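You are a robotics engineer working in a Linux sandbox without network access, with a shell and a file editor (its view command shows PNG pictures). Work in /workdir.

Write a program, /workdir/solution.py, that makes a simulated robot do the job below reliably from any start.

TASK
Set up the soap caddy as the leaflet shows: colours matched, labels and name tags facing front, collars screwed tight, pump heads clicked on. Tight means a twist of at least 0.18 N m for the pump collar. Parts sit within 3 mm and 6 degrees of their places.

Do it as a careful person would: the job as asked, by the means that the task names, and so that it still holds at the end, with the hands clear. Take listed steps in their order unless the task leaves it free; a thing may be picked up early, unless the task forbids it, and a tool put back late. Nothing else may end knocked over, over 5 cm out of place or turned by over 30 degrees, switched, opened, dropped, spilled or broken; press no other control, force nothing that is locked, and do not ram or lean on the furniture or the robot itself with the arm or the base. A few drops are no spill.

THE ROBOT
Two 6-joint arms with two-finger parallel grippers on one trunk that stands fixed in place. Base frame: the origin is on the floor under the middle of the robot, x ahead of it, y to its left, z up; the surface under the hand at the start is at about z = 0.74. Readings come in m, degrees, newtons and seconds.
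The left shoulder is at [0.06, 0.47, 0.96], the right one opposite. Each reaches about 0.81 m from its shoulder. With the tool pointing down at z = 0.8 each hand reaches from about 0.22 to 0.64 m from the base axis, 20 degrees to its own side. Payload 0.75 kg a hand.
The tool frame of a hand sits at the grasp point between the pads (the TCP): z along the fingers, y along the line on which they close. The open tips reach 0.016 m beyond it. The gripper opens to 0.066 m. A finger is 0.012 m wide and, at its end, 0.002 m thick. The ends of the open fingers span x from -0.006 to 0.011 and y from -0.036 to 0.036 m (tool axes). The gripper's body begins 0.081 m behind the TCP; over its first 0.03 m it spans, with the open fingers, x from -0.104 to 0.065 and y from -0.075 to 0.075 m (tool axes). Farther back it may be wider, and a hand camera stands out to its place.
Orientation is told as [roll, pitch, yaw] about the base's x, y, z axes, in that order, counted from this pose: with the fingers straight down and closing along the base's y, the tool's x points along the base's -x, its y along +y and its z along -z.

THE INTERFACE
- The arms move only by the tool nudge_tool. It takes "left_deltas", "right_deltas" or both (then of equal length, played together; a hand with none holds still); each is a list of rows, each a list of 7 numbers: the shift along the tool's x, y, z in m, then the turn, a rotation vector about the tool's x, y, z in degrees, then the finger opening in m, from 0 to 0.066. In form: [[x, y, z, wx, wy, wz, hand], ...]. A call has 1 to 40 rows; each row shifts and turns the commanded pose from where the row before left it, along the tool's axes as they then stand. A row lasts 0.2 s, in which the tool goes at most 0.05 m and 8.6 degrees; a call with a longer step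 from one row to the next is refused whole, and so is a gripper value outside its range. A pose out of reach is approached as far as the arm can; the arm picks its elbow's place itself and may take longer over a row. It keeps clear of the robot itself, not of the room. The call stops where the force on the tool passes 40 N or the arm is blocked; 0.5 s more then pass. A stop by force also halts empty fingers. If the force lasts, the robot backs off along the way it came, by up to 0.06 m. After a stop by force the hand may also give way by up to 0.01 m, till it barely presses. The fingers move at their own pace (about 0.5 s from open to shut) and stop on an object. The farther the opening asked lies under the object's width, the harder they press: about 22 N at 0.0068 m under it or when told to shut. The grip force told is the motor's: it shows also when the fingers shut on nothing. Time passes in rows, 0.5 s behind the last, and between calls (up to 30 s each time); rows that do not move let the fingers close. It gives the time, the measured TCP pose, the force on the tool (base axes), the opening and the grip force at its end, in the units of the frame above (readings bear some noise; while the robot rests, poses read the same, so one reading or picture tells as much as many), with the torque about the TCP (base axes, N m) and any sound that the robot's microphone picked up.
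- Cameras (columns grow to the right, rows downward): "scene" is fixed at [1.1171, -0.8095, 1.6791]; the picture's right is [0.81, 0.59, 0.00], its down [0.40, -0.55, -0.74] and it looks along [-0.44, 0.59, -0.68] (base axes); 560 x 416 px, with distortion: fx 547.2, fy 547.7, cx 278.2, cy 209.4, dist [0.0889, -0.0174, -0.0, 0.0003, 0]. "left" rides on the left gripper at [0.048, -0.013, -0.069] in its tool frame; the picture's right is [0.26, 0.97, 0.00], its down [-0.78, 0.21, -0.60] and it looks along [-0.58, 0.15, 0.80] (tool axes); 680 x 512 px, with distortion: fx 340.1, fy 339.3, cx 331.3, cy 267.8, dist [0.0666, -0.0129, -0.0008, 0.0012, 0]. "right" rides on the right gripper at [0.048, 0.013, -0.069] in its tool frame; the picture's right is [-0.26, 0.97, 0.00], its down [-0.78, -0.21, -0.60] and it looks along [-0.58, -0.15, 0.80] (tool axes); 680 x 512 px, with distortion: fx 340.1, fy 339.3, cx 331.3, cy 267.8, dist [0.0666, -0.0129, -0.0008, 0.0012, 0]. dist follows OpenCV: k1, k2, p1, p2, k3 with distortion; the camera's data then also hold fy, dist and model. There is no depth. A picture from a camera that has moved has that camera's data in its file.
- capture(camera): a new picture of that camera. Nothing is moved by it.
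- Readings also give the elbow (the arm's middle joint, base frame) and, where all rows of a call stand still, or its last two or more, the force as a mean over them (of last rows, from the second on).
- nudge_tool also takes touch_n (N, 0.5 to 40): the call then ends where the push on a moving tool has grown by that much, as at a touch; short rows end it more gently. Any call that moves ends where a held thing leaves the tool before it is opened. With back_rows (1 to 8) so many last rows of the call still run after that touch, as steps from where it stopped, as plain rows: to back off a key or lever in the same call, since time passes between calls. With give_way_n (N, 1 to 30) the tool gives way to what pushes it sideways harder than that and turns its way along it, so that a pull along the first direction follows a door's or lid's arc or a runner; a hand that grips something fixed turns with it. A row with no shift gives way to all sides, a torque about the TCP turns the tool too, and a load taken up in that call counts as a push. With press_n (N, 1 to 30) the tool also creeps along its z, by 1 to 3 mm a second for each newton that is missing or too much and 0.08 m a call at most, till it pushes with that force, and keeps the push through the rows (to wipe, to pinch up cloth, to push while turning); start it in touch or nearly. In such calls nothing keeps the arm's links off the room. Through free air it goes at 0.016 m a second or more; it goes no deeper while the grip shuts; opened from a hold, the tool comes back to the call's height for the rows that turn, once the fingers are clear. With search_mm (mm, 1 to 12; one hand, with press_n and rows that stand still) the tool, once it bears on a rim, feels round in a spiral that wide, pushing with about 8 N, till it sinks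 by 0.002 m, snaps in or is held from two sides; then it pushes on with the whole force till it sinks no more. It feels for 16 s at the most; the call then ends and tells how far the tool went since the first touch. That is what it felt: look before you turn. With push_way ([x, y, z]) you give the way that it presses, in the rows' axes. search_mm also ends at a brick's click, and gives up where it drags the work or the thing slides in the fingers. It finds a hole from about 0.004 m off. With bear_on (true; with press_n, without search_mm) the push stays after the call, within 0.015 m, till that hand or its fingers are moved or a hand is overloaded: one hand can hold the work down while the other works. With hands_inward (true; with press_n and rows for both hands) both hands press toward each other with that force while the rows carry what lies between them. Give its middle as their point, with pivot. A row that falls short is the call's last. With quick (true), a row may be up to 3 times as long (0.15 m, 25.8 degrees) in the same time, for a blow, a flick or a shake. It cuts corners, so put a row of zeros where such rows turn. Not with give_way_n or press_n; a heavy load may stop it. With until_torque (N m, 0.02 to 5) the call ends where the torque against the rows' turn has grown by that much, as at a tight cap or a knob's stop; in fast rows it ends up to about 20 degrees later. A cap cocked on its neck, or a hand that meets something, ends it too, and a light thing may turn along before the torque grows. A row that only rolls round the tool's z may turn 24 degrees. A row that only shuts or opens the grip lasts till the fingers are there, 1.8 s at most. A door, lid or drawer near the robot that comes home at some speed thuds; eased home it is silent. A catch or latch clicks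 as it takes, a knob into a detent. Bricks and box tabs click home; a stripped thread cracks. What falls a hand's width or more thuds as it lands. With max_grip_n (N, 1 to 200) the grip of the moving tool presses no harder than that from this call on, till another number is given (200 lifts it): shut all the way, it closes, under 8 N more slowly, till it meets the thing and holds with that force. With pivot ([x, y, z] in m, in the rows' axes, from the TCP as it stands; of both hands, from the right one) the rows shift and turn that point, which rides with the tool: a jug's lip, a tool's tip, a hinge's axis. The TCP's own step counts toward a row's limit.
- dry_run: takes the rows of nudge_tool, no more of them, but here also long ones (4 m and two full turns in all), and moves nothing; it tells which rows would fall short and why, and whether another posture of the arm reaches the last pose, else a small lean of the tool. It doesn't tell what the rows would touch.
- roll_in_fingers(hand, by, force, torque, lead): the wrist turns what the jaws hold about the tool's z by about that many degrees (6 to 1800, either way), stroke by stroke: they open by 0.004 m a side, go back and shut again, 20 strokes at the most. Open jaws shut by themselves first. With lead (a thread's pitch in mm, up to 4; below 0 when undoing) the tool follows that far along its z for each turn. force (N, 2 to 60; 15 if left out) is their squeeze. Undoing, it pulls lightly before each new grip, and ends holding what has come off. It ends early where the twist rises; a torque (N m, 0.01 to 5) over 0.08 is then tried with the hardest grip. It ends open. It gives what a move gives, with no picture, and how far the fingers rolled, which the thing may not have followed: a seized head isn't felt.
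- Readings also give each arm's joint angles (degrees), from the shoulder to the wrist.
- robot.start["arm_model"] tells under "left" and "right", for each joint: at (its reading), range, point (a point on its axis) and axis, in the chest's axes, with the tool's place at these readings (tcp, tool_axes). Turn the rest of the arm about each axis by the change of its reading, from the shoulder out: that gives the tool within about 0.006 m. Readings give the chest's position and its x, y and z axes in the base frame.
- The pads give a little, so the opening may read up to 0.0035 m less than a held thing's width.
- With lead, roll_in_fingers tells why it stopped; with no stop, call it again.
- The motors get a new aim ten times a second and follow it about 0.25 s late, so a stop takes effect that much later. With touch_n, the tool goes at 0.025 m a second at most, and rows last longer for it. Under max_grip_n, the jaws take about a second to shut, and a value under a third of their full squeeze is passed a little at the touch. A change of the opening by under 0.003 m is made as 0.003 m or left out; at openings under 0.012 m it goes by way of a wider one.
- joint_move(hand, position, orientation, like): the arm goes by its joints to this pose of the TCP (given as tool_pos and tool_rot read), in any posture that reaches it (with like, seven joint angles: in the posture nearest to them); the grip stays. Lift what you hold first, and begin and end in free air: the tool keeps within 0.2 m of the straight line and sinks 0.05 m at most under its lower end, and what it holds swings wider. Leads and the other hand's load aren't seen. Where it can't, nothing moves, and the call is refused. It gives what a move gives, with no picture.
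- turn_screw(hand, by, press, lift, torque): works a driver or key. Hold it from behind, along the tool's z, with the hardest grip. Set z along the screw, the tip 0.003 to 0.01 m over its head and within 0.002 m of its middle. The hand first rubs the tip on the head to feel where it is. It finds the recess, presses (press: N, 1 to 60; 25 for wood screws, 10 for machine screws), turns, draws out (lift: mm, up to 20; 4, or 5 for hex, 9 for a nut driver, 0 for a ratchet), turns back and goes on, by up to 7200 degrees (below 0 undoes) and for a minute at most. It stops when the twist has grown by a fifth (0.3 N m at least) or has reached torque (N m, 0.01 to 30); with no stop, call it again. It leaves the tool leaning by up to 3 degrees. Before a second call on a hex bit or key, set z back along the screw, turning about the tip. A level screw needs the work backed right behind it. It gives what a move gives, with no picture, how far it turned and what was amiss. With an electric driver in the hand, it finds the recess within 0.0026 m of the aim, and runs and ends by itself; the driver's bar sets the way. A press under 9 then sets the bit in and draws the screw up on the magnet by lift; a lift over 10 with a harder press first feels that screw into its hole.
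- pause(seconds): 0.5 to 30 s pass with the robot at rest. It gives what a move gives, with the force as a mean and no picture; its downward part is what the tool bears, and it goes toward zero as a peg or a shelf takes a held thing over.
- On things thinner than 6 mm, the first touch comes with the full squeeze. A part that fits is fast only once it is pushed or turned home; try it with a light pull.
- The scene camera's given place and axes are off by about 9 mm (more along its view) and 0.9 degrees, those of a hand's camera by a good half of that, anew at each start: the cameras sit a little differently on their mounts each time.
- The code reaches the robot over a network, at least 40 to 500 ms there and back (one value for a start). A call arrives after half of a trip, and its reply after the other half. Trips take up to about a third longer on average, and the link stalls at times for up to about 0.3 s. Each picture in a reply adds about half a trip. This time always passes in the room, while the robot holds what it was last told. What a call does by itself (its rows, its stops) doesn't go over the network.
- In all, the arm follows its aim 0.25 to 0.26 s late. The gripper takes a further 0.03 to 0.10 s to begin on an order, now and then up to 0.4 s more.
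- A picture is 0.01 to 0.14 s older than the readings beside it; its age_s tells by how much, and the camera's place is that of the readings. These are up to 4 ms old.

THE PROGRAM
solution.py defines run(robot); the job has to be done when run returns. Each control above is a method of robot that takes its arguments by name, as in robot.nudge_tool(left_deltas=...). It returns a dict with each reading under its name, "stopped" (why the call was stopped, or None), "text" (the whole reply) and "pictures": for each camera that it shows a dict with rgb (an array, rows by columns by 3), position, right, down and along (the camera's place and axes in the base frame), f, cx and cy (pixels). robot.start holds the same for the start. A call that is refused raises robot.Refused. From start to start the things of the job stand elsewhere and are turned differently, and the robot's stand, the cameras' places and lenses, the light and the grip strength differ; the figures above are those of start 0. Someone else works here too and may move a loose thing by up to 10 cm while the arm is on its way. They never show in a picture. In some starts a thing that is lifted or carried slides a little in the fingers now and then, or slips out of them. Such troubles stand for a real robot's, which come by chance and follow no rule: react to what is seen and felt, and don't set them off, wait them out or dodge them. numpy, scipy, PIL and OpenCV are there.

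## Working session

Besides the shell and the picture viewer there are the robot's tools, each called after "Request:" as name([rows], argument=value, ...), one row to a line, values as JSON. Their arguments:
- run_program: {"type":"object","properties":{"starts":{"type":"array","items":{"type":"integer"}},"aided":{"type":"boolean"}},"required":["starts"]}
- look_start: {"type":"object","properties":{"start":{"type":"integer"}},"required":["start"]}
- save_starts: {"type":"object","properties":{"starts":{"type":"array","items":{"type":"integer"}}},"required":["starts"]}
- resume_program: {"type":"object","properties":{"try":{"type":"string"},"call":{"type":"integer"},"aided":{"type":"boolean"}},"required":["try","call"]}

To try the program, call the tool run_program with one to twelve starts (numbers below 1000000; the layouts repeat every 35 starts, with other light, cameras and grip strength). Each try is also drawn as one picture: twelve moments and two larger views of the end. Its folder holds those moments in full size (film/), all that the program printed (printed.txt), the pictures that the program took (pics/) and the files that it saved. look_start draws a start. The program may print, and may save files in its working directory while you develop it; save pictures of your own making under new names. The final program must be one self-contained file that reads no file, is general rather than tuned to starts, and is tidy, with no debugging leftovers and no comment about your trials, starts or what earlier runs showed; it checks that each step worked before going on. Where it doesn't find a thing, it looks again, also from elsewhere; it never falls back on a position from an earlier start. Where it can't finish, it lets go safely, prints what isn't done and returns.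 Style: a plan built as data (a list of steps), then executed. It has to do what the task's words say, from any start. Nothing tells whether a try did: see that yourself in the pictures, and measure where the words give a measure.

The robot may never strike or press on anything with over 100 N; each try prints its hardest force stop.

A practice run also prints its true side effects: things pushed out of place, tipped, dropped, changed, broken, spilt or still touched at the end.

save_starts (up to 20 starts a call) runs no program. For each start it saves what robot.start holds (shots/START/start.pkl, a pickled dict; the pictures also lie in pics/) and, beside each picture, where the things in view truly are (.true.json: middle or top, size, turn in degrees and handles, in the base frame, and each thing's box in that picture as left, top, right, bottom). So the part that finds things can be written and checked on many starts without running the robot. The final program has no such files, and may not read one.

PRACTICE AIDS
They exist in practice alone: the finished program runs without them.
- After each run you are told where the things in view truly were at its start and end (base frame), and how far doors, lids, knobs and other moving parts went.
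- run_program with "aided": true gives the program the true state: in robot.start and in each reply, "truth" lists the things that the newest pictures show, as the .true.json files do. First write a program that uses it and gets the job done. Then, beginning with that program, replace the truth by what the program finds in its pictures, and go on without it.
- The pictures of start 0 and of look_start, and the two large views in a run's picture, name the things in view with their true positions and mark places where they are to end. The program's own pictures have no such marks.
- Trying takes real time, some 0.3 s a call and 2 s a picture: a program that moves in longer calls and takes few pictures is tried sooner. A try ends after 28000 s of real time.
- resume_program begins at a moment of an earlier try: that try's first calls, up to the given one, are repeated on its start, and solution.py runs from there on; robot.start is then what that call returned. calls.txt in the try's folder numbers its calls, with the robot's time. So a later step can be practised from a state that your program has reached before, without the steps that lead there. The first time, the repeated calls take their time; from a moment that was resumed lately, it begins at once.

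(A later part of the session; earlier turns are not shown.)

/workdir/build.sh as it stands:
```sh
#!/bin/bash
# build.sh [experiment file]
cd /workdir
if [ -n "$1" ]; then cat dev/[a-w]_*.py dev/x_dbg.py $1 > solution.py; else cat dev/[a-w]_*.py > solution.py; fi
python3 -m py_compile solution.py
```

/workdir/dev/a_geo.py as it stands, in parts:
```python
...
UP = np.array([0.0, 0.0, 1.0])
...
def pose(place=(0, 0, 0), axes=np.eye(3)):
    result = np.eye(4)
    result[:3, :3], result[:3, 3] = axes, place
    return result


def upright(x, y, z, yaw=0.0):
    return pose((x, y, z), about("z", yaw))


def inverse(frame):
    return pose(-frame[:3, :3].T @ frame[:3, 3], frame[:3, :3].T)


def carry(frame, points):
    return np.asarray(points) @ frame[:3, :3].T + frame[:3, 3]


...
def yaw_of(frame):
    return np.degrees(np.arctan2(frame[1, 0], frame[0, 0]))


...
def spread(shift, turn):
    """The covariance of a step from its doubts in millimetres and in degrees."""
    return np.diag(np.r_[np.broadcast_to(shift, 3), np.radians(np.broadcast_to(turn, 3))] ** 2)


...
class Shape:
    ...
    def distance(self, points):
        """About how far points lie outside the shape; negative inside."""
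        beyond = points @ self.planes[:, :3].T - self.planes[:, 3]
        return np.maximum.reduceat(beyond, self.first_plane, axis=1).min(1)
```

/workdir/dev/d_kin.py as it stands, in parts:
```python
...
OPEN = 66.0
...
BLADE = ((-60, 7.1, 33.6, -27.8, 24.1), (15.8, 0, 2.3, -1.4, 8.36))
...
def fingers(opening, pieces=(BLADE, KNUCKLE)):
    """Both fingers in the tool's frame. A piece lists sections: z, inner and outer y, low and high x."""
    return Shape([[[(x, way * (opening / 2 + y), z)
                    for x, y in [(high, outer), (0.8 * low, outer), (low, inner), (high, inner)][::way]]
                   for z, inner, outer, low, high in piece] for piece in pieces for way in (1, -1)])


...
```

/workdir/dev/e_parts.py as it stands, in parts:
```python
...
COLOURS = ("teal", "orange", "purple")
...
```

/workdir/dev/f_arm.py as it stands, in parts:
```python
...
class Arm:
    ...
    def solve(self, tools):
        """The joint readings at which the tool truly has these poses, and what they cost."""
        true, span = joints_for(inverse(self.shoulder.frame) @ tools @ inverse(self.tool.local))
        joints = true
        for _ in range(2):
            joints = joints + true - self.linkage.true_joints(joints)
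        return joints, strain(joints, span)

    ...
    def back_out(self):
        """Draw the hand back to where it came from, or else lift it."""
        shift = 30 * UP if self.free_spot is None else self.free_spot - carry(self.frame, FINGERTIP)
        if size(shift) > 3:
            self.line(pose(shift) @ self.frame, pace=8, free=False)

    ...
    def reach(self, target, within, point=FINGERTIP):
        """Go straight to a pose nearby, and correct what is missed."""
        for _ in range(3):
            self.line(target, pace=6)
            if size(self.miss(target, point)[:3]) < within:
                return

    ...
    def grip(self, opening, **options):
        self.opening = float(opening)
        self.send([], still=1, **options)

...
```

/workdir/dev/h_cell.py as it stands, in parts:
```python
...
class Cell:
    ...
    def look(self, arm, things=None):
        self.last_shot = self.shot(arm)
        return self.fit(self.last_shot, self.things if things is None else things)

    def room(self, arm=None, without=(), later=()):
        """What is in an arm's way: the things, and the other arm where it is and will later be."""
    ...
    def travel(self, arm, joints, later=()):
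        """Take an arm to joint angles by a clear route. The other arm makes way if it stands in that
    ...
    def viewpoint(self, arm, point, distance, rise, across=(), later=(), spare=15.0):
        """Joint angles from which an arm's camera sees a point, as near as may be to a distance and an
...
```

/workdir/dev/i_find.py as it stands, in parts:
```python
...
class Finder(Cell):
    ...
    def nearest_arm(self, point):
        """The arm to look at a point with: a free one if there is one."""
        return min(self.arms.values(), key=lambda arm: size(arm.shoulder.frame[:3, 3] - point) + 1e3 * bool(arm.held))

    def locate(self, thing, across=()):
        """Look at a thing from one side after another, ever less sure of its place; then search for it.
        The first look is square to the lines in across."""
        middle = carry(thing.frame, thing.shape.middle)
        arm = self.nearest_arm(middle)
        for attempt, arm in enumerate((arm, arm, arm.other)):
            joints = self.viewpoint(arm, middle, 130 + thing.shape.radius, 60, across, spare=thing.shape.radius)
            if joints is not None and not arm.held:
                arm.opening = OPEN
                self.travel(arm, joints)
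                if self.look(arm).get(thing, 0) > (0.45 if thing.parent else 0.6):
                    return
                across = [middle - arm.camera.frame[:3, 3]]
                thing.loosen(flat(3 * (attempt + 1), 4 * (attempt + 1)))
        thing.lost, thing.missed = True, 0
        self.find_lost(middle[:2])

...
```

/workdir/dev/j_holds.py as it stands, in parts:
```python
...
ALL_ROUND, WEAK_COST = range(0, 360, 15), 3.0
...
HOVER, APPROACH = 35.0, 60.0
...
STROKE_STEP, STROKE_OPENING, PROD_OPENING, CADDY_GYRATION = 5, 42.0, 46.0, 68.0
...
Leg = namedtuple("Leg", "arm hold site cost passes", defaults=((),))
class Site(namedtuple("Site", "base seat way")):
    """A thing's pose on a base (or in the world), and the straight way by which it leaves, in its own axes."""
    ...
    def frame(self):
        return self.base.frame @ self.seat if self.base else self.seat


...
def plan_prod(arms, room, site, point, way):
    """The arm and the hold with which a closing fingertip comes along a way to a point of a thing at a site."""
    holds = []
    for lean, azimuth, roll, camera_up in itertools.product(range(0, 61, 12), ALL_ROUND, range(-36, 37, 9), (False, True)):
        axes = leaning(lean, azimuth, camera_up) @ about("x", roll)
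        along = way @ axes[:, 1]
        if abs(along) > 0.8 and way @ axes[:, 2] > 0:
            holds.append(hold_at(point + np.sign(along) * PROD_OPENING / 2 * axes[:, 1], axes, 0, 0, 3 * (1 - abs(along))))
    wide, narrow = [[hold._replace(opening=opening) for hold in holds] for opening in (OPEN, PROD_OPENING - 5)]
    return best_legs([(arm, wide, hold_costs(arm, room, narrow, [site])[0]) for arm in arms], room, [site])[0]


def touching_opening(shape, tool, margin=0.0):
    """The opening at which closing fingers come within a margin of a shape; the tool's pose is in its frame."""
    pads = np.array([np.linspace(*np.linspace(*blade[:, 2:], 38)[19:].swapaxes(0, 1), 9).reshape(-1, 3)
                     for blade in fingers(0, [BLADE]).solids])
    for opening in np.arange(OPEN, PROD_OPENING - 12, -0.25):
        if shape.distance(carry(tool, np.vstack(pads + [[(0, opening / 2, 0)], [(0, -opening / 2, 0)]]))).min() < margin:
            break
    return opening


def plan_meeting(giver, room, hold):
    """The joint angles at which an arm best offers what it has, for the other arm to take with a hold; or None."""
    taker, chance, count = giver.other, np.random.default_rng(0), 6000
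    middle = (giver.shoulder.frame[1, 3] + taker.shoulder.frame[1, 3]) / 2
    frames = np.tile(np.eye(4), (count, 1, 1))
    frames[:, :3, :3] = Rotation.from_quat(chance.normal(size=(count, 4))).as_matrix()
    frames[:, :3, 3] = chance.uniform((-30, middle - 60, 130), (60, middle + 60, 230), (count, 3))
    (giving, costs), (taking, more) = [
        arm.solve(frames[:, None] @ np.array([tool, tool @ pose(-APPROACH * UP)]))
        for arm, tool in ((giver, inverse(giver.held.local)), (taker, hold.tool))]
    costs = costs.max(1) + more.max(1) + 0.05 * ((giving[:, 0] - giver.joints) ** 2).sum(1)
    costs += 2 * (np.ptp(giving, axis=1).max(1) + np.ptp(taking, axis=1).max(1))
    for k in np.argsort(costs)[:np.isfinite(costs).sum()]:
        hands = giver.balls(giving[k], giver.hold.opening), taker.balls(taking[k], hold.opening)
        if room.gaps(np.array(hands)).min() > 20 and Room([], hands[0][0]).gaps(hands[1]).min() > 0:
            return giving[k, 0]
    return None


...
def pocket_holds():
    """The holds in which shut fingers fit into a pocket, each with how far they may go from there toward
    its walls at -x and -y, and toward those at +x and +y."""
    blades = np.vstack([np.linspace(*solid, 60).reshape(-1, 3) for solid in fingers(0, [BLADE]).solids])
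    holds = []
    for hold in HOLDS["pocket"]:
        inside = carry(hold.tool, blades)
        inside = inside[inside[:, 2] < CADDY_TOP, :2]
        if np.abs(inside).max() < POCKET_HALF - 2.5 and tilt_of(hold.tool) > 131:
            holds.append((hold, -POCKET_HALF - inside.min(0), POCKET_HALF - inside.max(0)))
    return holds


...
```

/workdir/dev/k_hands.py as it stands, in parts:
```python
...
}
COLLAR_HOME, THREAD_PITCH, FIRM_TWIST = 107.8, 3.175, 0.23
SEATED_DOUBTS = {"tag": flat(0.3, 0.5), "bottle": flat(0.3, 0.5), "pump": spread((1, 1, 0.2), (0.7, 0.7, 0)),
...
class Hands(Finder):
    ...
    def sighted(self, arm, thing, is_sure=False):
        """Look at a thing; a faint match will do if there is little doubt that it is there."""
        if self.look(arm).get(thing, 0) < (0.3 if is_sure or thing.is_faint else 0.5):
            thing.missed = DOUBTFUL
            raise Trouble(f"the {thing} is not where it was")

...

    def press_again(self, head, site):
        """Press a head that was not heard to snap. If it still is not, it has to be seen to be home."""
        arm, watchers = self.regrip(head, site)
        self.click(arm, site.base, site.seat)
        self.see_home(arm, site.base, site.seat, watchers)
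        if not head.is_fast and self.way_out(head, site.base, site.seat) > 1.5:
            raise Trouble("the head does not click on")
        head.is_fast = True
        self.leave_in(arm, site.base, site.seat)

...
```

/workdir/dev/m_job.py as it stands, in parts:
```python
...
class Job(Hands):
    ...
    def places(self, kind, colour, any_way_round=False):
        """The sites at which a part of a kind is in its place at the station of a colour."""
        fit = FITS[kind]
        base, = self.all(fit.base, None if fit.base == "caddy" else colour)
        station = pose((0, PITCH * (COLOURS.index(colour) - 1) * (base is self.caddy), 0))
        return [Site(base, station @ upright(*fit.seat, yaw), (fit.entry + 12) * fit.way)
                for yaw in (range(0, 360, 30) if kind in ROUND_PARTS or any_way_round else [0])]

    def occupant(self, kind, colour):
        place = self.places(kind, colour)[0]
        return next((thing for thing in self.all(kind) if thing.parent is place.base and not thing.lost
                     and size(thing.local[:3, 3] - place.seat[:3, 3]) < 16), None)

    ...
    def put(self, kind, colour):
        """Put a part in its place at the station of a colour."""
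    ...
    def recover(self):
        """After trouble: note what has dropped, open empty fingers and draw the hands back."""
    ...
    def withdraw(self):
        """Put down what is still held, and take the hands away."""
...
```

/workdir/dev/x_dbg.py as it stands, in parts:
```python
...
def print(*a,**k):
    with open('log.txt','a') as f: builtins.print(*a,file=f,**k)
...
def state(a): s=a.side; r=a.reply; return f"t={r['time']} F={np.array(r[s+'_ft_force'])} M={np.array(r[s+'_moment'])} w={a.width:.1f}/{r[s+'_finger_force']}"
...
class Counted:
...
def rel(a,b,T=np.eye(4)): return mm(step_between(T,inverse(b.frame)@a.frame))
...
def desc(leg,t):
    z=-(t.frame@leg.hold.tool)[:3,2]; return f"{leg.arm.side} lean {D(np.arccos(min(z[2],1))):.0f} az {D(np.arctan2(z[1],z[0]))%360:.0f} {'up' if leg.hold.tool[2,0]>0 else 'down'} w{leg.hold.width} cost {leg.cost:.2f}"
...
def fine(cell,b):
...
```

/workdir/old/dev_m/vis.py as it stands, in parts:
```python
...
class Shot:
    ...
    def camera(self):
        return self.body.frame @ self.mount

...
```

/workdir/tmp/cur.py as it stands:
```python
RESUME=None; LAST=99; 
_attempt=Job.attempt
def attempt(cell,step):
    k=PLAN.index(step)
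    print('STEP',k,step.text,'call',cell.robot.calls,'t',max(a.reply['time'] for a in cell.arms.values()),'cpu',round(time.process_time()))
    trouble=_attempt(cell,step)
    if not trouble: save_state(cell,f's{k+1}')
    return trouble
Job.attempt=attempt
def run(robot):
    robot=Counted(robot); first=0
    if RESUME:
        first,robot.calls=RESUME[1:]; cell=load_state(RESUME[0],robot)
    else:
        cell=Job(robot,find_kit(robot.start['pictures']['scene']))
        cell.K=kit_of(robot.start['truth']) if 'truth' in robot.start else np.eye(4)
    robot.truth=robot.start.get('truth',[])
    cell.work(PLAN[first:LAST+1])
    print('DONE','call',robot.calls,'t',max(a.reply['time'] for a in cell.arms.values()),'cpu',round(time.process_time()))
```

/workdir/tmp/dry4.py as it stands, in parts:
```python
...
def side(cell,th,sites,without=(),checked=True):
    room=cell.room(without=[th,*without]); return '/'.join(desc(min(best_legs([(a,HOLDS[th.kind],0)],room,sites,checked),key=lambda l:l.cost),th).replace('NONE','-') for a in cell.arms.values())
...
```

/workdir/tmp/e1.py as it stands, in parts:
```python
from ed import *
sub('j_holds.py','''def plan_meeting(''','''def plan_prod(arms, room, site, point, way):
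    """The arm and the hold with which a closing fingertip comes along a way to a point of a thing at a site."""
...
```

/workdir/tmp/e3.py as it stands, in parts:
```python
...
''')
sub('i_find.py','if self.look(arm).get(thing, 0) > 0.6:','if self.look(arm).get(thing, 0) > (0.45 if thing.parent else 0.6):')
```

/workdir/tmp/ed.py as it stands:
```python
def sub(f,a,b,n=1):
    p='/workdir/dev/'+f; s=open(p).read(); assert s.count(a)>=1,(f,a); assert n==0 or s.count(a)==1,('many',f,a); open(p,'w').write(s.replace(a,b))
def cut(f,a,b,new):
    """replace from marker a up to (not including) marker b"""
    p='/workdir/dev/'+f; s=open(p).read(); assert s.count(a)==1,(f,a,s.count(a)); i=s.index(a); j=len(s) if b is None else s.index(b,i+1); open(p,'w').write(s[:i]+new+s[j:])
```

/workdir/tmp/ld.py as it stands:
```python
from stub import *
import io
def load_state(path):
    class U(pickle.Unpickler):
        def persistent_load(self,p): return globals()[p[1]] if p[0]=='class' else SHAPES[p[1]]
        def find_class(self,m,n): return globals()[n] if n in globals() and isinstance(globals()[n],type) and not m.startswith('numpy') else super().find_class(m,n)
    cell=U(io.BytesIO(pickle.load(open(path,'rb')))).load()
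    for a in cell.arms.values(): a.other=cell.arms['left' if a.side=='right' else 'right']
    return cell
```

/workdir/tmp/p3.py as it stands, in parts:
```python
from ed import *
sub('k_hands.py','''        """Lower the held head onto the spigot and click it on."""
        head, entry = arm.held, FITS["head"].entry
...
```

```bash
cd /workdir/tmp; cat > e2.py <<'EOF'
from ed import *
cut('j_holds.py','def touching_opening(','def plan_meeting(','''def blade_points(opening):
    """Points all over the fingers' blades, in the tool's frame."""
    edges = np.vstack([np.linspace(*solid, 60) for solid in fingers(opening, [BLADE]).solids])
    return np.linspace(edges, np.roll(edges, 1, axis=1), 7).reshape(-1, 3)


def touching_opening(shape, tool, margin=0.0):
    """The opening at which closing fingers come within a margin of a shape; the tool's pose is in its frame."""
    least = PROD_OPENING - 12
    return next((opening for opening in np.arange(OPEN, least, -0.25)
                 if shape.distance(carry(tool, blade_points(opening))).min() < margin), least)


''')
sub('j_holds.py','''    blades = np.vstack([np.linspace(*solid, 60).reshape(-1, 3) for solid in fingers(0, [BLADE]).solids])
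    holds = []
''','''    blades, holds = blade_points(0), []
''')
sub('k_hands.py','''    def press_again(self''','''    def prod(self, clip, head, site, way):
        """Push the tab of a clip under a head a way back to its place. The fingers move much more finely than
        the arm, so the hand stands still while they close till they would just touch the clip in its place."""
        point = np.array([24.7 if way[0] else 22, -3.6 * way[1], 6])
        arm, hold, *_ = plan_prod(self.arms.values(), self.room(without=[clip]), site, point, way)
        if arm is None:
            return
        print('== prod', clip, way, desc(Leg(arm, hold, site, _[1]), clip), hold.tool[:3, :3].T.round(2).tolist())
        arm.opening = OPEN
        hover, *later = arm.solve(site.frame @ hold.tool @ np.array([pose(-HOVER * UP), np.eye(4)]))[0]
        self.travel(arm, hover, later)
        self.sighted(arm, site.base, is_sure=True)
        arm.reach(site.frame @ hold.tool, 1.5)
        self.look(arm)
        arm.grip(max(touching_opening(clip.shape, inverse(site.frame) @ arm.frame),
                     touching_opening(head.shape, inverse(head.frame) @ arm.frame, 1.0)))
        print('      prodded', rel(arm.tool, site.base, site.seat @ hold.tool), arm.opening, touching_opening(head.shape, inverse(head.frame) @ arm.frame, 1.0), state(arm), fine(self, site.base)); self.look(arm)
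        arm.grip(OPEN)
        arm.back_out()

    def press_again(self''')
sub('i_find.py','''    def locate(self, thing, across=()):''','''    def locate(self, thing, across=(), rise=60):''')
sub('i_find.py','''130 + thing.shape.radius, 60, across''','''130 + thing.shape.radius, rise, across''')
EOF
python3 e2.py; cat > t1.py <<'EOF'
from ld import *
for run in (236,228,230,242,237,221,224,226,233,235,239):
    cell=load_state(f'/workdir/runs/069_start{run}/s33.pkl'); out=[]
    for c in COLOURS:
        clip=cell.occupant('clip',c); head=cell.occupant('head',c); site=cell.places('clip',c)[0]._replace(way=0*UP)
        for way in np.array([(0,1,0),(0,-1,0),(-1,0,0)]):
            t=time.time(); point=np.array([24.7 if way[0] else 22,-3.6*way[1],6]); leg=plan_prod(cell.arms.values(),cell.room(without=[clip]),site,point,way)
            s=desc(leg,clip)
            if leg.arm: s+=f"({touching_opening(clip.shape,leg.hold.tool):.0f},{touching_opening(head.shape,inverse(head.frame)@site.frame@leg.hold.tool,1):.0f})"
            out.append(s)
    print(run,' '.join(out),round(time.time()-t,1))
EOF
python3 t1.py
```

```text
236 r22d:0.6(47,34) NONE r60u:0.1(47,34) r26d:1.4(48,39) l30d:2.0(47,39) r53d:0.5(48,38) NONE l21d:0.6(47,36) l60u:0.1(47,34) 0.8
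228 r18d:0.3(46,34) r26u:2.4(48,38) r60u:0.1(47,34) r22u:1.2(47,37) l29d:1.2(47,34) l53u:0.5(48,36) l15d:1.4(47,40) l18d:0.3(46,34) l62d:0.1(47,34) 0.7
230 r22d:0.6(47,37) NONE r60u:0.1(47,34) r22u:2.7(47,38) l30d:1.2(47,37) r53u:0.9(48,37) l26u:2.9(48,40) l22d:0.6(47,36) l62d:0.1(47,34) 0.9
242 r36d:1.1(47,35) l21u:1.4(47,37) r60u:0.1(47,34) l26u:2.7(48,39) l18d:0.5(46,34) l53u:2.0(48,38) l9d:0.4(46,39) l21d:0.3(46,35) l62d:0.1(47,34) 0.8
237 r30d:0.8(47,38) l26u:1.5(48,39) r61u:0.1(47,34) l36d:3.5(48,43) l21d:0.6(47,37) l57u:2.4(48,39) l22u:0.9(47,36) l18d:0.3(46,35) l60d:0.1(46,34) 0.8
221 r22u:0.6(47,36) l25u:3.1(48,40) r61u:0.1(47,34) r26u:1.7(48,38) l21d:0.6(47,37) l53u:0.5(48,38) l26u:1.5(48,40) l18d:0.3(46,34) l60d:0.1(46,34) 0.8
224 r18d:0.4(46,35) r26u:1.8(48,38) r60u:0.1(47,34) r22u:1.0(47,36) l30d:1.1(47,38) l53u:1.1(48,38) l36d:2.8(48,42) l18d:0.5(46,34) l60d:0.1(46,34) 0.8
226 r22d:0.6(47,36) r25u:3.4(48,40) r61u:0.1(47,34) r22u:2.1(47,36) l30d:2.1(47,38) l53u:0.9(48,37) l36d:3.5(48,43) l22d:0.6(47,37) l60d:0.1(46,34) 0.8
233 r18d:0.3(46,34) r26u:2.3(48,40) r60d:0.1(47,34) r22u:0.6(47,36) l30d:2.6(47,39) r57u:3.0(48,37) r26u:3.4(48,41) l22u:0.7(47,36) l62d:0.1(47,34) 0.8
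235 r22d:0.6(47,36) NONE r61u:0.1(47,34) r30d:2.2(47,38) l30d:1.7(47,38) r53u:1.2(48,37) l26u:3.5(48,40) l22d:0.6(47,36) l60d:0.1(46,34) 0.9
239 r29d:0.7(46,34) l22u:0.6(47,37) r60u:0.1(47,34) l21u:1.9(47,38) l22d:0.3(46,34) l54d:2.4(48,38) l18d:0.3(46,34) l30d:0.3(46,34) l60d:0.1(46,34) 0.8
```

```bash
cd /workdir/tmp; cat > e3.py <<'EOF'
from ed import *
sub('j_holds.py','''itertools.product(range(0, 61, 12), ALL_ROUND, range(-36, 37, 9), (False, True))''','''itertools.product(range(0, 61, 10), ALL_ROUND, range(-42, 43, 7), (False, True))''')
sub('j_holds.py','''abs(along) > 0.8 and way @ axes[:, 2] > 0''','''abs(along) > 0.7 and way @ axes[:, 2] > 0''')
sub('k_hands.py','''np.array([24.7 if way[0] else 22, -3.6 * way[1], 6])''','''np.array([24.7 if way[0] else 23, -3.6 * way[1], 7])''')
EOF
python3 e3.py; sed -i 's/else 22,-3.6\*way\[1\],6/else 23,-3.6*way[1],7/' t1.py; python3 t1.py
```

```text
236 r23d:0.4(46,36) r33d:3.6(47,40) r50u:0.1(46,34) r24u:1.1(47,38) l29d:1.1(47,38) r55d:0.4(48,37) l33d:2.1(47,38) l23d:0.4(46,36) l60d:0.1(46,34) 0.8
228 r21d:0.4(46,38) r24d:2.2(47,37) r60u:0.1(46,34) r24d:0.7(47,38) l29d:0.8(47,35) r55d:1.6(48,36) l33d:0.9(47,38) l21d:0.4(46,34) l61d:0.1(47,34) 0.8
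230 r23d:0.4(46,37) r33d:4.1(47,40) r60u:0.1(46,34) r29d:1.1(47,35) l29d:0.8(47,34) l55d:1.6(48,37) l33d:1.3(47,38) l23d:0.4(46,36) l60d:0.1(46,34) 0.9
242 r36d:0.9(47,37) l24d:0.7(47,37) r60u:0.1(46,34) l33d:1.3(47,38) l21d:0.4(46,34) l55u:3.1(48,37) l17u:0.5(47,37) l14d:0.2(46,37) l61d:0.1(47,34) 0.8
237 r30d:0.7(46,34) l29d:1.1(47,34) r60u:0.1(46,34) l33d:2.5(47,38) l21d:0.5(46,34) NONE l17u:0.5(47,37) l14d:0.2(46,37) l61d:0.1(47,34) 0.9
221 r23d:0.4(46,36) l33d:1.9(48,39) r50u:0.1(46,34) r33d:2.0(47,39) l23d:0.4(46,36) r56d:1.2(48,39) l24u:0.9(47,39) l14d:0.2(46,36) l60d:0.1(46,34) 0.8
224 r21d:0.4(46,34) r33d:1.5(47,39) r60u:0.1(46,34) r24d:0.6(47,37) l29d:0.8(47,36) r55d:0.5(48,38) r33d:2.1(47,38) l21d:0.4(46,34) l61d:0.1(47,34) 0.8
226 r24d:0.4(46,37) r33d:1.4(47,38) r51u:0.1(46,34) r33d:0.9(47,38) l29d:1.1(47,34) l55d:2.8(48,38) l33d:3.5(47,38) l23d:0.4(46,37) l61d:0.1(47,34) 0.7
233 r14d:0.2(46,35) r24u:1.2(47,39) r50u:0.1(46,34) r23d:0.4(46,37) l33d:1.9(48,38) r55u:3.1(48,35) r33d:2.1(47,39) l23d:0.5(46,38) l60d:0.1(46,34) 0.7
235 r23d:0.5(46,38) r33d:2.8(47,40) r60u:0.1(46,34) r29d:1.0(47,34) l29d:0.8(47,35) l55d:2.6(48,37) l33d:2.0(47,38) l23d:0.4(46,38) l61d:0.1(47,34) 0.9
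239 r34d:0.7(46,36) l23d:0.4(46,37) r50u:0.1(46,34) l17u:1.0(47,39) l17d:0.2(46,36) l56d:1.2(48,36) l14d:0.2(46,36) l24u:0.2(46,37) l61d:0.1(47,34) 0.9
```

```bash
cd /workdir; grep -a "^SAVED s33 " runs/069_start{236,230,237}/log.txt; cat > exp/e_prod.py <<'EOF'
def measure(cell,clip,head,place):
    out=[]
    for arm in cell.arms.values():
        for rise,across in ((40,[(1,0,0.45)]),):
            clip.put(place.base,pose((0,head.local[1,3],0))@place.seat,spread((1.2,0.5,0.05),(0.05,0.05,4)))
            j=cell.viewpoint(arm,carry(clip.frame,(18,0,6)),135,rise,across,spare=12)
            if j is None: out.append('none'); continue
            cell.travel(arm,j); m=cell.look(arm).get(clip,0); out.append(f"{arm.side[0]} {rel(clip,place.base,place.seat)[[0,1,5]]} {m:.2f} {(arm.camera.frame-clip.frame)[:3,3].round()}")
    print('MEAS',clip,*out,'head',rel(head,place.base)[[0,1,5]],fine(cell,place.base))
def run(robot):
    robot=Counted(robot); robot.calls=RESUME[1]; cell=load_state(RESUME[0],robot); robot.truth=robot.start.get('truth',[])
    for c,turns in zip(COLOURS,((7,0,-7,0),(-7,0,7,0),(7,0,-7,0))):
        clip,head,place=cell.occupant('clip',c),cell.occupant('head',c),cell.places('clip',c)[0]
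        measure(cell,clip,head,place)
        for turn in turns:
            site=Site(place.base,pose((0,head.local[1,3],0))@place.seat@upright(0,0,0,turn),0*UP)
            way=np.array([0,np.sign(turn-yaw_of(clip.local)),0])
            try:
                cell.prod(clip,head,site,way); print('WANT',turn); measure(cell,clip,head,place)
            except Trouble as e: print('TROUBLE',e); cell.recover()
        cell.prod(clip,head,Site(place.base,pose((0.3,head.local[1,3],0))@place.seat,0*UP),np.array([-1,0,0])); measure(cell,clip,head,place)
    cell.withdraw()
EOF
(echo "RESUME=('/workdir/runs/069_start236/s33.pkl',999)"; cat exp/e_prod.py) > tmp/cur.py; ./build.sh tmp/cur.py
```

```text
runs/069_start236/log.txt:SAVED s33 call 999
runs/069_start230/log.txt:SAVED s33 call 1107
runs/069_start237/log.txt:SAVED s33 call 1118
```

Request:
resume_program(try="069_start236", call=999, aided=true)

```text
start 236: the program ran to its end; ended at 2232 s after 235 calls; force stops 0; side effects: none; picture: runs/070_start236/film.png
truly, at the start (base frame, m): square pump bottle middle [0.49, -0.256, 0.803], turned 100.0 degrees; name tag middle [0.582, -0.168, 0.762], turned 92.0 degrees; dip tube pump middle [0.452, 0.251, 0.819], turned 92.0 degrees; lock clip middle [0.669, -0.335, 0.75], turned 92.0 degrees; square pump bottle middle [0.487, -0.171, 0.803], turned 86.0 degrees; name tag middle [0.588, -0.338, 0.762], turned 92.0 degrees; dip tube pump middle [0.449, 0.323, 0.819], turned 92.0 degrees; lock clip middle [0.667, -0.25, 0.75], turned 92.0 degrees; square pump bottle middle [0.492, -0.341, 0.803], turned 96.0 degrees; name tag middle [0.585, -0.253, 0.762], turned 92.0 degrees; dip tube pump middle [0.447, 0.395, 0.819], turned 92.0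 degrees; lock clip middle [0.664, -0.165, 0.75], turned 92.0 degrees; pump collar middle [0.549, 0.241, 0.752], turned 92.0 degrees; press-on pump head middle [0.642, 0.248, 0.754], turned 107.0 degrees; pump collar middle [0.546, 0.326, 0.752], turned 92.0 degrees; press-on pump head middle [0.615, 0.336, 0.754], turned 77.0 degrees
truly, at the end (base frame, m): square pump bottle middle [0.476, -0.077, 0.807], turned 90.0 degrees; name tag middle [0.522, -0.077, 0.778], turned 90.0 degrees; lock clip middle [0.483, -0.076, 0.878], turned 88.0 degrees; square pump bottle middle [0.478, -0.005, 0.807], turned 90.0 degrees; name tag middle [0.522, -0.005, 0.778], turned 90.0 degrees; lock clip middle [0.484, -0.006, 0.878], turned 86.0 degrees; square pump bottle middle [0.478, 0.067, 0.807], turned 90.0 degrees; name tag middle [0.523, 0.066, 0.778], turned 89.0 degrees; lock clip middle [0.484, 0.067, 0.878], turned 99.0 degrees; pump collar middle [0.476, -0.077, 0.864], turned -43.0 degrees; press-on pump head middle [0.49, -0.077, 0.896], turned 89.0 degrees; pump collar middle [0.478, -0.005, 0.864], turned 109.0 degrees; press-on pump head middle [0.491, -0.005, 0.896], turned 90.0 degrees; pump collar middle [0.478, 0.067, 0.864], turned 78.0 degrees; press-on pump head middle [0.491, 0.066, 0.896], turned 89.0 degrees; yellow pyjama top middle [0.577, -0.504, 0.775], its own corners (two of the hem, then the upper outer ends) [[0.649, -0.506, 0.742], [0.591, -0.507, 0.741], [0.536, -0.415, 0.744], [0.64, -0.567, 0.741]], the middle of its top edge [0.478, -0.484, 0.742], 19% lying open
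```

```bash
cd /workdir; grep -a -E "MEAS|WANT|prod|TROUBLE|!" runs/070_start236/log.txt | grep -v "look" | sed -E 's/t=[0-9.]+ F=\[[^]]*\] M=\[[^]]*\]//; s/\[\[.*\]\]//' | cut -c1-250
```

```text
MEAS teal clip r [-0.27  0.69 -3.77] 0.88 [-32. -88.  97.] l [-0.37  0.52 -4.73] 0.69 [-53. 123.  97.] head [0.27 0.77 0.92] FINE B(-48.0,-110.7) c(0.4,0.7,124 y-6) h(0.7,1.2,138 y-1)
== prod teal clip [0. 1. 0.] right lean 23 az 237 down w0 cost 0.41 
      prodded [ 0.53 -0.6   0.93 -0.27 -0.16 -0.26] 46.75 36.5  w=46.8/0.1 FINE B(-48.0,-110.7) c(0.4,0.2,124 y7) h(0.7,1.2,138 y-1)
WANT 7
MEAS teal clip r [-0.13  0.97  8.2 ] 0.91 [-30. -88.  99.] l [-0.21  0.74  7.41] 0.81 [-53. 122.  95.] head [0.16 0.72 0.68] FINE B(-48.0,-110.7) c(0.4,0.2,124 y7) h(0.7,1.2,138 y-1)
== prod teal clip [ 0. -1.  0.] right lean 33 az 143 down w0 cost 2.66 
      prodded [-0.75  0.17  0.19 -0.11  0.17  0.23] 45.5 39.5  w=45.7/0.2 FINE B(-48.0,-110.7) c(0.3,0.6,124 y-5) h(0.7,1.2,138 y-1)
WANT 0
MEAS teal clip r [-0.46  0.32 -7.39] 0.72 [-43. 105. 117.] l [-0.47  0.32 -4.87] 0.62 [111. 159. 118.] head [0.06 0.63 0.66] FINE B(-48.0,-110.7) c(0.4,-0.1,124 y-8) h(0.7,0.2,138 y-1)
WANT -7
MEAS teal clip r [-0.58  0.45 -7.27] 0.74 [-42. 105. 120.] l [-0.44  0.32 -4.73] 0.57 [111. 158. 120.] head [0.07 0.62 0.55] FINE B(-48.0,-110.7) c(0.4,-0.1,124 y-8) h(0.7,0.2,138 y-1)
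== prod teal clip [0. 1. 0.] right lean 23 az 238 down w0 cost 0.41 
      prodded [ 0.42  0.83  2.08  0.19 -0.35 -0.21] 48.0 38.0  w=47.9/0.0 FINE B(-48.0,-110.7) c(1.3,0.5,124 y4) h(0.7,0.2,138 y-1)
WANT 0
MEAS teal clip r [0.3  0.65 5.43] 0.89 [-31. -86.  97.] l [0.02 0.66 2.17] 0.94 [ 51. 180. 119.] head [0.08 0.62 0.63] FINE B(-48.0,-110.7) c(1.3,0.5,124 y4) h(0.7,0.2,138 y-1)
== prod teal clip [-1  0  0] right lean 50 az 278 up w0 cost 0.05 
      prodded [-0.09 -1.27 -2.14 -0.23 -0.03 -0.02] 45.25 34.0  w=44.6/0.1 FINE B(-48.0,-110.7) c(0.3,1.1,124 y-1) h(0.7,1.2,137 y-1)
MEAS teal clip r [-0.31  1.15  0.45] 0.82 [-31. -88.  98.] l [-0.4   0.71 -0.33] 0.81 [-13. 179. 120.] head [0.05 0.64 0.71] FINE B(-48.0,-110.7) c(0.3,1.2,124 y-2) h(0.7,1.2,138 y-1)
MEAS orange clip r [ 0.1   0.8  -3.65] 0.75 [  -2. -114.   78.] l [ 0.06  0.78 -4.12] 0.86 [-31.  86. 142.] head [0.28 1.09 1.33] FINE B(-43.7,-38.8) c(0.3,-0.5,124 y-4) h(-0.3,0.0,138 y0)
== prod orange clip [ 0. -1.  0.] left lean 30 az 101 down w0 cost 1.91 
      prodded [-0.48  0.21  0.52  0.26  0.15 -0.32] 44.25 34.75  w=43.9/0.1 FINE B(-43.7,-38.8) c(-0.6,-0.0,124 y-8) h(-0.3,0.0,138 y0)
WANT -7
MEAS orange clip r [-0.26  0.72 -6.83] 0.78 [ -16. -180.  118.] l [-0.27  0.63 -7.8 ] 0.89 [-45. 106. 120.] head [0.21 1.08 1.27] FINE B(-43.7,-38.8) c(-0.6,0.1,124 y-9) h(-0.3,0.0,138 y0)
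== prod orange clip [0. 1. 0.] right lean 29 az 233 down w0 cost 1.05 
      prodded [ 0.96  0.55  0.78  0.08 -0.02 -0.09] 45.0 35.0  w=44.6/0.2 FINE B(-43.7,-38.8) c(2.4,-0.1,124 y9) h(-0.3,0.0,138 y0)
WANT 0
MEAS orange clip r [2.07 0.83 9.66] 0.85 [ -47. -106.  121.] l [1.47 1.29 7.46] 0.83 [-62. 136. 151.] head [0.22 1.02 1.27] FINE B(-43.7,-38.8) c(2.4,-0.1,124 y9) h(-0.3,0.0,138 y0)
== prod orange clip [ 0. -1.  0.] left lean 33 az 143 down w0 cost 0.90 
      prodded [ 0.6  -1.62  0.31 -0.28  0.02 -0.13] 47.75 40.75  w=47.9/0.0 FINE B(-43.7,-38.8) c(1.3,-0.5,124 y4) h(-0.3,0.0,138 y0)
WANT 7
MEAS orange clip r [1.19 1.09 2.34] 0.93 [  88. -127.   93.] l [1.3  0.72 2.54] 0.97 [-44. 107. 122.] head [0.24 0.99 1.22] FINE B(-43.7,-38.8) c(1.3,-0.4,124 y3) h(-0.3,0.0,138 y0)
== prod orange clip [ 0. -1.  0.] left lean 29 az 117 down w0 cost 1.02 
      prodded [ 0.71  0.61  0.06  0.01 -0.42 -0.22] 44.5 34.25  w=43.9/0.0 FINE B(-43.7,-38.8) c(-0.7,-0.5,124 y-4) h(-0.3,0.0,138 y0)
WANT 0
MEAS orange clip r [ 0.11  0.9  -1.66] 0.86 [  52. -181.  118.] l [-0.07  0.68 -3.83] 0.84 [-44. 106. 118.] head [0.22 0.96 1.3 ] FINE B(-43.7,-38.8) c(-0.7,-0.5,124 y-4) h(-0.3,0.0,138 y0)
== prod orange clip [-1  0  0] right lean 55 az 283 down w0 cost 1.16 
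      prodded [ 0.08  0.88  0.98 -0.08  0.14 -0.44] 48.0 40.25  w=47.9/0.0 FINE B(-43.7,-38.8) c(-0.7,-0.5,124 y-4) h(-0.3,0.0,138 y0)
MEAS orange clip r [-0.38  0.31 -1.56] 0.83 [   0. -112.   78.] l [-0.2   0.8  -3.26] 0.87 [-61. 137. 151.] head [0.24 0.96 1.3 ] FINE B(-43.7,-38.8) c(-0.7,-0.5,124 y-4) h(-0.3,0.0,138 y0)
MEAS purple clip r [ 0.62 -0.39  0.27] 0.79 [ -63. -136.  151.] l [ 0.32  0.04 -2.1 ] 0.86 [-29.  86.  98.] head [-0.58 -0.08 -0.89] FINE B(-41.4,33.2) c(0.3,-0.8,124 y-2)
WANT 7
MEAS purple clip r [ 0.97 -0.39  0.25] 0.72 [ -54. -124.  100.] l [ 0.37 -0.02 -1.87] 0.89 [-31.  85.  97.] head [-0.56 -0.07 -0.83] FINE B(-41.4,33.2) c(0.3,-0.8,124 y-2)
== prod purple clip [0. 1. 0.] left lean 33 az 217 down w0 cost 2.53 
      prodded [-1.31  1.67  0.04  0.51 -0.09 -0.1 ] 51.25 42.5  w=51.1/0.2 FINE B(-41.4,33.2) c(-0.7,-0.2,124 y2) h(-0.3,-0.8,138 y-1 t1)
WANT 0
MEAS purple clip r [-0.35  0.02  0.99] 0.86 [ 112. -159.  120.] l [-0.34  0.15  1.39] 0.84 [ 2. 96. 99.] head [-0.55 -0.03 -0.87] FINE B(-41.4,33.2) c(-0.7,-0.2,124 y2) h(-0.3,-0.8,138 y-1 t1)
== prod purple clip [ 0. -1.  0.] left lean 23 az 114 down w0 cost 0.41 
      prodded [-0.45 -1.53  0.66 -0.52 -0.03 -0.16] 45.5 40.25  w=45.0/0.0 FINE B(-41.4,33.2) c(-1.5,-0.2,124 y-15) h(-0.3,-0.8,138 y-1 t1)
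WANT -7
MEAS purple clip r [-0.   -0.05  0.  ] 0.30 [ 119. -177.   79.] l [ -0.98  -0.25 -15.26] 0.87 [-30.  85.  99.] head [-0.58 -0.04 -1.  ] FINE B(-41.4,33.2) c(-1.5,-0.2,124 y-15) h(-0.3,-0.8,138 y-1 t1)
== prod purple clip [0. 1. 0.] left lean 33 az 204 down w0 cost 2.53 
      prodded [ 0.81 -1.53  2.28 -0.56 -0.31 -0.18] 43.5 37.0  w=42.8/0.0 FINE B(-41.4,33.2) c(1.4,0.1,124 y7) h(-0.3,-0.8,138 y-1 t1)
WANT 0
MEAS purple clip r [1.03 0.21 5.06] 0.73 [ 117. -176.   85.] l [1.65 0.61 6.33] 0.84 [ -0.  96. 100.] head [-0.59 -0.03 -1.15] FINE B(-41.4,33.2) c(1.4,0.1,124 y7) h(-0.3,-0.8,138 y-1 t1)
== prod purple clip [-1  0  0] left lean 50 az 85 up w0 cost 0.05 
      prodded [ 1.59 -0.75  1.02 -0.09 -0.64 -0.03] 43.0 34.5  w=42.8/0.1 FINE B(-41.4,33.2) c(-0.7,-1.0,124 y9) h(-0.3,-0.8,138 y-1 t1)
MEAS purple clip r [-0.77 -0.12  8.85] 0.91 [-33. -87. 142.] l [-0.93 -0.01  7.7 ] 0.87 [-43. 106. 121.] head [-0.6  -0.04 -1.08] FINE B(-41.4,33.2) c(-0.7,-1.0,124 y9) h(-0.3,-0.8,138 y-1 t1)
```

```bash
cd /workdir/tmp; cat > e4.py <<'EOF'
from ed import *
sub('k_hands.py','''        arm.grip(max(touching_opening(clip.shape, inverse(site.frame) @ arm.frame),
                     touching_opening(head.shape, inverse(head.frame) @ arm.frame, 1.0)))
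''','''        least = max(touching_opening(clip.shape, inverse(site.frame) @ arm.frame),
                    touching_opening(head.shape, inverse(head.frame) @ arm.frame, 1.0))
        for opening in np.arange(least, min(least + 14, OPEN - 3), FINEST_GRIP_STEP)[::-1]:
            arm.grip(opening, **OPT); print('      ', opening, arm.width, arm.reply['time'], fine(self, site.base))
''')
sub('k_hands.py','''COLLAR_HOME, THREAD_PITCH, FIRM_TWIST = 107.8, 3.175, 0.23''','''COLLAR_HOME, THREAD_PITCH, FIRM_TWIST, FINEST_GRIP_STEP = 107.8, 3.175, 0.23, 3.05''')
EOF
python3 e4.py; cd ..; cat > exp/e_prod.py <<'EOF'
OPT={}
def measure(cell,clip,head,place):
    out=[]
    for arm in [cell.nearest_arm(clip.frame[:3,3])]:
        for rise,across in ((40,[(1,0,0.45)]),):
            clip.put(place.base,pose((0,head.local[1,3],0))@place.seat@upright(0,0,0,yaw_of(clip.local)),spread((1.2,0.5,0.05),(0.05,0.05,5)))
            j=cell.viewpoint(arm,carry(clip.frame,(18,0,6)),135,rise,across,spare=12)
            if j is None: out.append('none'); continue
            cell.travel(arm,j); m=cell.look(arm).get(clip,0); out.append(f"{arm.side[0]} {rel(clip,place.base,place.seat)[[0,1,5]]} {m:.2f} {(arm.camera.frame-clip.frame)[:3,3].round()}")
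    print('MEAS',clip,*out,'head',rel(head,place.base)[[0,1,5]],fine(cell,place.base))
def run(robot):
    robot=Counted(robot); robot.calls=RESUME[1]; cell=load_state(RESUME[0],robot); robot.truth=robot.start.get('truth',[])
    for c,turns in zip(COLOURS[:2],((0,6,0),(0,6,0))):
        clip,head,place=cell.occupant('clip',c),cell.occupant('head',c),cell.places('clip',c)[0]
        if c=='orange': OPT['max_grip_n']=2
        measure(cell,clip,head,place)
        for turn in turns:
            site=Site(place.base,pose((0,head.local[1,3],0))@place.seat@upright(0,0,0,turn),0*UP)
            way=np.array([0,np.sign(turn-yaw_of(clip.local)),0])
            try:
                cell.prod(clip,head,site,way); print('WANT',turn); measure(cell,clip,head,place)
            except Trouble as e: print('TROUBLE',e); cell.recover()
EOF
(echo "RESUME=('/workdir/runs/069_start236/s33.pkl',999)"; cat exp/e_prod.py) > tmp/cur.py; ./build.sh tmp/cur.py
```

```text
(no output)
```

Request:
resume_program(try="069_start236", call=999, aided=true)

```text
start 236: the program ran to its end; ended at 1980 s after 139 calls; force stops 0; side effects: none; picture: runs/071_start236/film.png
truly, at the start (base frame, m): square pump bottle middle [0.49, -0.256, 0.803], turned 100.0 degrees; name tag middle [0.582, -0.168, 0.762], turned 92.0 degrees; dip tube pump middle [0.452, 0.251, 0.819], turned 92.0 degrees; lock clip middle [0.669, -0.335, 0.75], turned 92.0 degrees; square pump bottle middle [0.487, -0.171, 0.803], turned 86.0 degrees; name tag middle [0.588, -0.338, 0.762], turned 92.0 degrees; dip tube pump middle [0.449, 0.323, 0.819], turned 92.0 degrees; lock clip middle [0.667, -0.25, 0.75], turned 92.0 degrees; square pump bottle middle [0.492, -0.341, 0.803], turned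 96.0 degrees; name tag middle [0.585, -0.253, 0.762], turned 92.0 degrees; dip tube pump middle [0.447, 0.395, 0.819], turned 92.0 degrees; lock clip middle [0.664, -0.165, 0.75], turned 92.0 degrees; pump collar middle [0.549, 0.241, 0.752], turned 92.0 degrees; press-on pump head middle [0.642, 0.248, 0.754], turned 107.0 degrees; pump collar middle [0.546, 0.326, 0.752], turned 92.0 degrees; press-on pump head middle [0.615, 0.336, 0.754], turned 77.0 degrees
truly, at the end (base frame, m): square pump bottle middle [0.476, -0.077, 0.807], turned 90.0 degrees; name tag middle [0.522, -0.077, 0.778], turned 90.0 degrees; lock clip middle [0.483, -0.077, 0.878], turned 87.0 degrees; square pump bottle middle [0.478, -0.005, 0.807], turned 90.0 degrees; name tag middle [0.522, -0.005, 0.778], turned 90.0 degrees; dip tube pump middle [0.478, -0.005, 0.827], turned 145.0 degrees; lock clip middle [0.484, -0.004, 0.878], turned 97.0 degrees; square pump bottle middle [0.478, 0.067, 0.807], turned 90.0 degrees; name tag middle [0.523, 0.066, 0.778], turned 89.0 degrees; lock clip middle [0.485, 0.066, 0.878], turned 88.0 degrees; pump collar middle [0.476, -0.077, 0.864], turned -43.0 degrees; press-on pump head middle [0.49, -0.076, 0.896], turned 89.0 degrees; pump collar middle [0.478, -0.005, 0.864], turned 109.0 degrees; press-on pump head middle [0.491, -0.005, 0.896], turned 90.0 degrees; pump collar middle [0.478, 0.067, 0.864], turned 78.0 degrees; press-on pump head middle [0.491, 0.066, 0.896], turned 89.0 degrees
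```

```bash
cd /workdir; grep -a -E "MEAS|WANT|prod|TROUBLE|!|FINE" runs/071_start236/log.txt | grep -v "look" | sed -E 's/t=[0-9.]+ F=\[[^]]*\] M=\[[^]]*\]//; s/\[\[.*\]\]//; s/FINE B\([^)]*\)//; s/ h\(.*//; s/([0-9]\.[0-9][0-9])[0-9]+/\1/g' | cut -c1-200
```

```text
MEAS teal clip r [-0.32  0.67 -3.77] 0.94 [-32. -88.  97.] head [0.24 0.75 1.06]  c(0.4,0.7,124 y-6)
== prod teal clip [0. 1. 0.] right lean 23 az 238 down w0 cost 0.41 
       58.94 58.7 1811.0  c(0.4,0.7,124 y-6)
       55.89 55.80 1812.1  c(0.4,0.7,124 y-6)
       52.84 52.90 1813.2  c(0.3,0.6,124 y-5)
       49.8 49.7 1814.8  c(0.3,0.8,124 y2)
       46.75 46.80 1816.0  c(0.3,0.8,124 y2)
      prodded [ 1.94  0.11 -0.36 -0.03 -0.46 -0.04] 46.75 34.0  w=46.8/0.1  c(0.3,0.8,124 y2)
WANT 0
MEAS teal clip r [-0.12  0.87  3.41] 0.88 [-31. -88.  98.] head [0.04 0.8  0.92]  c(0.3,0.8,124 y2)
== prod teal clip [0. 1. 0.] right lean 23 az 246 down w0 cost 0.41 
       57.19 56.9 1833.4  c(0.3,0.8,124 y2)
       54.14 53.6 1834.6  c(0.3,0.8,124 y2)
       51.09 50.8 1836.2  c(0.3,0.5,124 y4)
       48.05 47.9 1837.4  c(0.4,0.9,124 y9)
       45.0 44.6 1839.0  c(0.4,0.8,124 y10)
      prodded [-0.    1.02  0.03  0.29 -0.07  0.06] 45.0 38.25  w=44.6/0.1  c(0.4,0.8,124 y10)
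WANT 6
MEAS teal clip r [-0.12  1.38 12.14] 0.79 [-31. -86.  99.] head [-0.01  0.8   0.8 ]  c(0.4,0.7,124 y11)
== prod teal clip [ 0. -1.  0.] right lean 33 az 148 down w0 cost 2.55 
       59.94 59.8 1864.7  c(0.4,0.7,124 y11)
       56.89 56.9 1866.3  c(0.4,1.4,124 y5)
       53.84 53.6 1868.0  c(0.3,0.2,124 y-2)
       50.8 50.8 1869.1  c(0.3,0.2,124 y-2)
       47.75 47.9 1870.7  c(0.3,0.3,124 y-3)
      prodded [ 0.15 -0.94  1.46 -0.04 -0.11 -0.15] 47.75 41.25  w=47.9/0.1  c(0.3,0.3,124 y-3)
WANT 0
MEAS teal clip r [-0.25  0.34 -1.85] 0.73 [-45. 110. 115.] head [-0.04  0.72  0.76]  c(0.3,0.3,124 y-3)
MEAS orange clip r [ 0.21  0.83 -3.87] 0.93 [ -44. -110.  118.] head [0.29 1.13 1.89]  c(0.3,-0.5,124 y-4)
== prod orange clip [0. 1. 0.] right lean 29 az 236 down w0 cost 1.13 
       55.94 55.80 1898.8  c(0.3,-0.5,124 y-4)
       52.89 51.8 1900.4  c(0.3,-0.0,124 y0)
       49.84 47.9 1901.5  c(-0.7,0.7,124 y3)
       46.8 46.80 1902.9  c(-0.7,0.7,124 y3)
       43.75 42.8 1904.5  c(-0.6,-0.1,124 y10)
      prodded [ 1.77  1.12  0.88  0.04 -0.64  0.04] 43.75 35.75  w=42.8/0.1  c(-0.6,-0.1,124 y10)
WANT 0
MEAS orange clip r [-0.19  0.99 10.81] 0.86 [ -44. -109.  122.] head [0.23 1.05 1.77]  c(-0.6,-0.1,124 y10)
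== prod orange clip [ 0. -1.  0.] left lean 33 az 146 down w0 cost 0.91 
       56.94 57.2 1930.6  c(-0.6,-0.1,124 y10)
       53.89 53.3 1932.2  c(-0.6,-0.1,124 y10)
       50.84 50.4 1933.8  c(-0.6,-0.0,124 y9)
       47.8 46.4 1935.5  c(-0.7,-0.6,124 y5)
       44.75 45.40 1937.1  c(0.3,-0.7,124 y-3)
      prodded [ 0.91 -0.74  0.57  0.15 -0.13 -0.18] 44.75 38.5  w=45.4/0.1  c(0.3,-0.7,124 y-3)
WANT 6
MEAS orange clip l [ 0.23  0.45 -2.74] 0.83 [-43. 109. 124.] head [0.22 0.93 1.59]  c(0.3,-0.7,124 y-3)
== prod orange clip [0. 1. 0.] right lean 33 az 216 down w0 cost 1.09 
       59.69 58.7 1964.2  c(0.3,-0.7,124 y-3)
       56.64 55.80 1965.8  c(0.3,-0.7,124 y-3)
       53.59 52.90 1967.5  c(0.3,-0.7,124 y-3)
       50.55 49.0 1968.6  c(-0.7,-0.1,124 y1)
       47.5 47.9 1970.2  c(-0.6,0.2,124 y7)
      prodded [-0.5  -0.62  2.02 -0.1   0.16 -0.11] 47.5 38.5  w=47.9/0.0  c(-0.6,0.2,124 y7)
WANT 0
MEAS orange clip r [-0.25  0.96  7.42] 0.87 [ -42. -107.  124.] head [0.22 0.95 1.45]  c(-0.6,0.2,124 y7)
```

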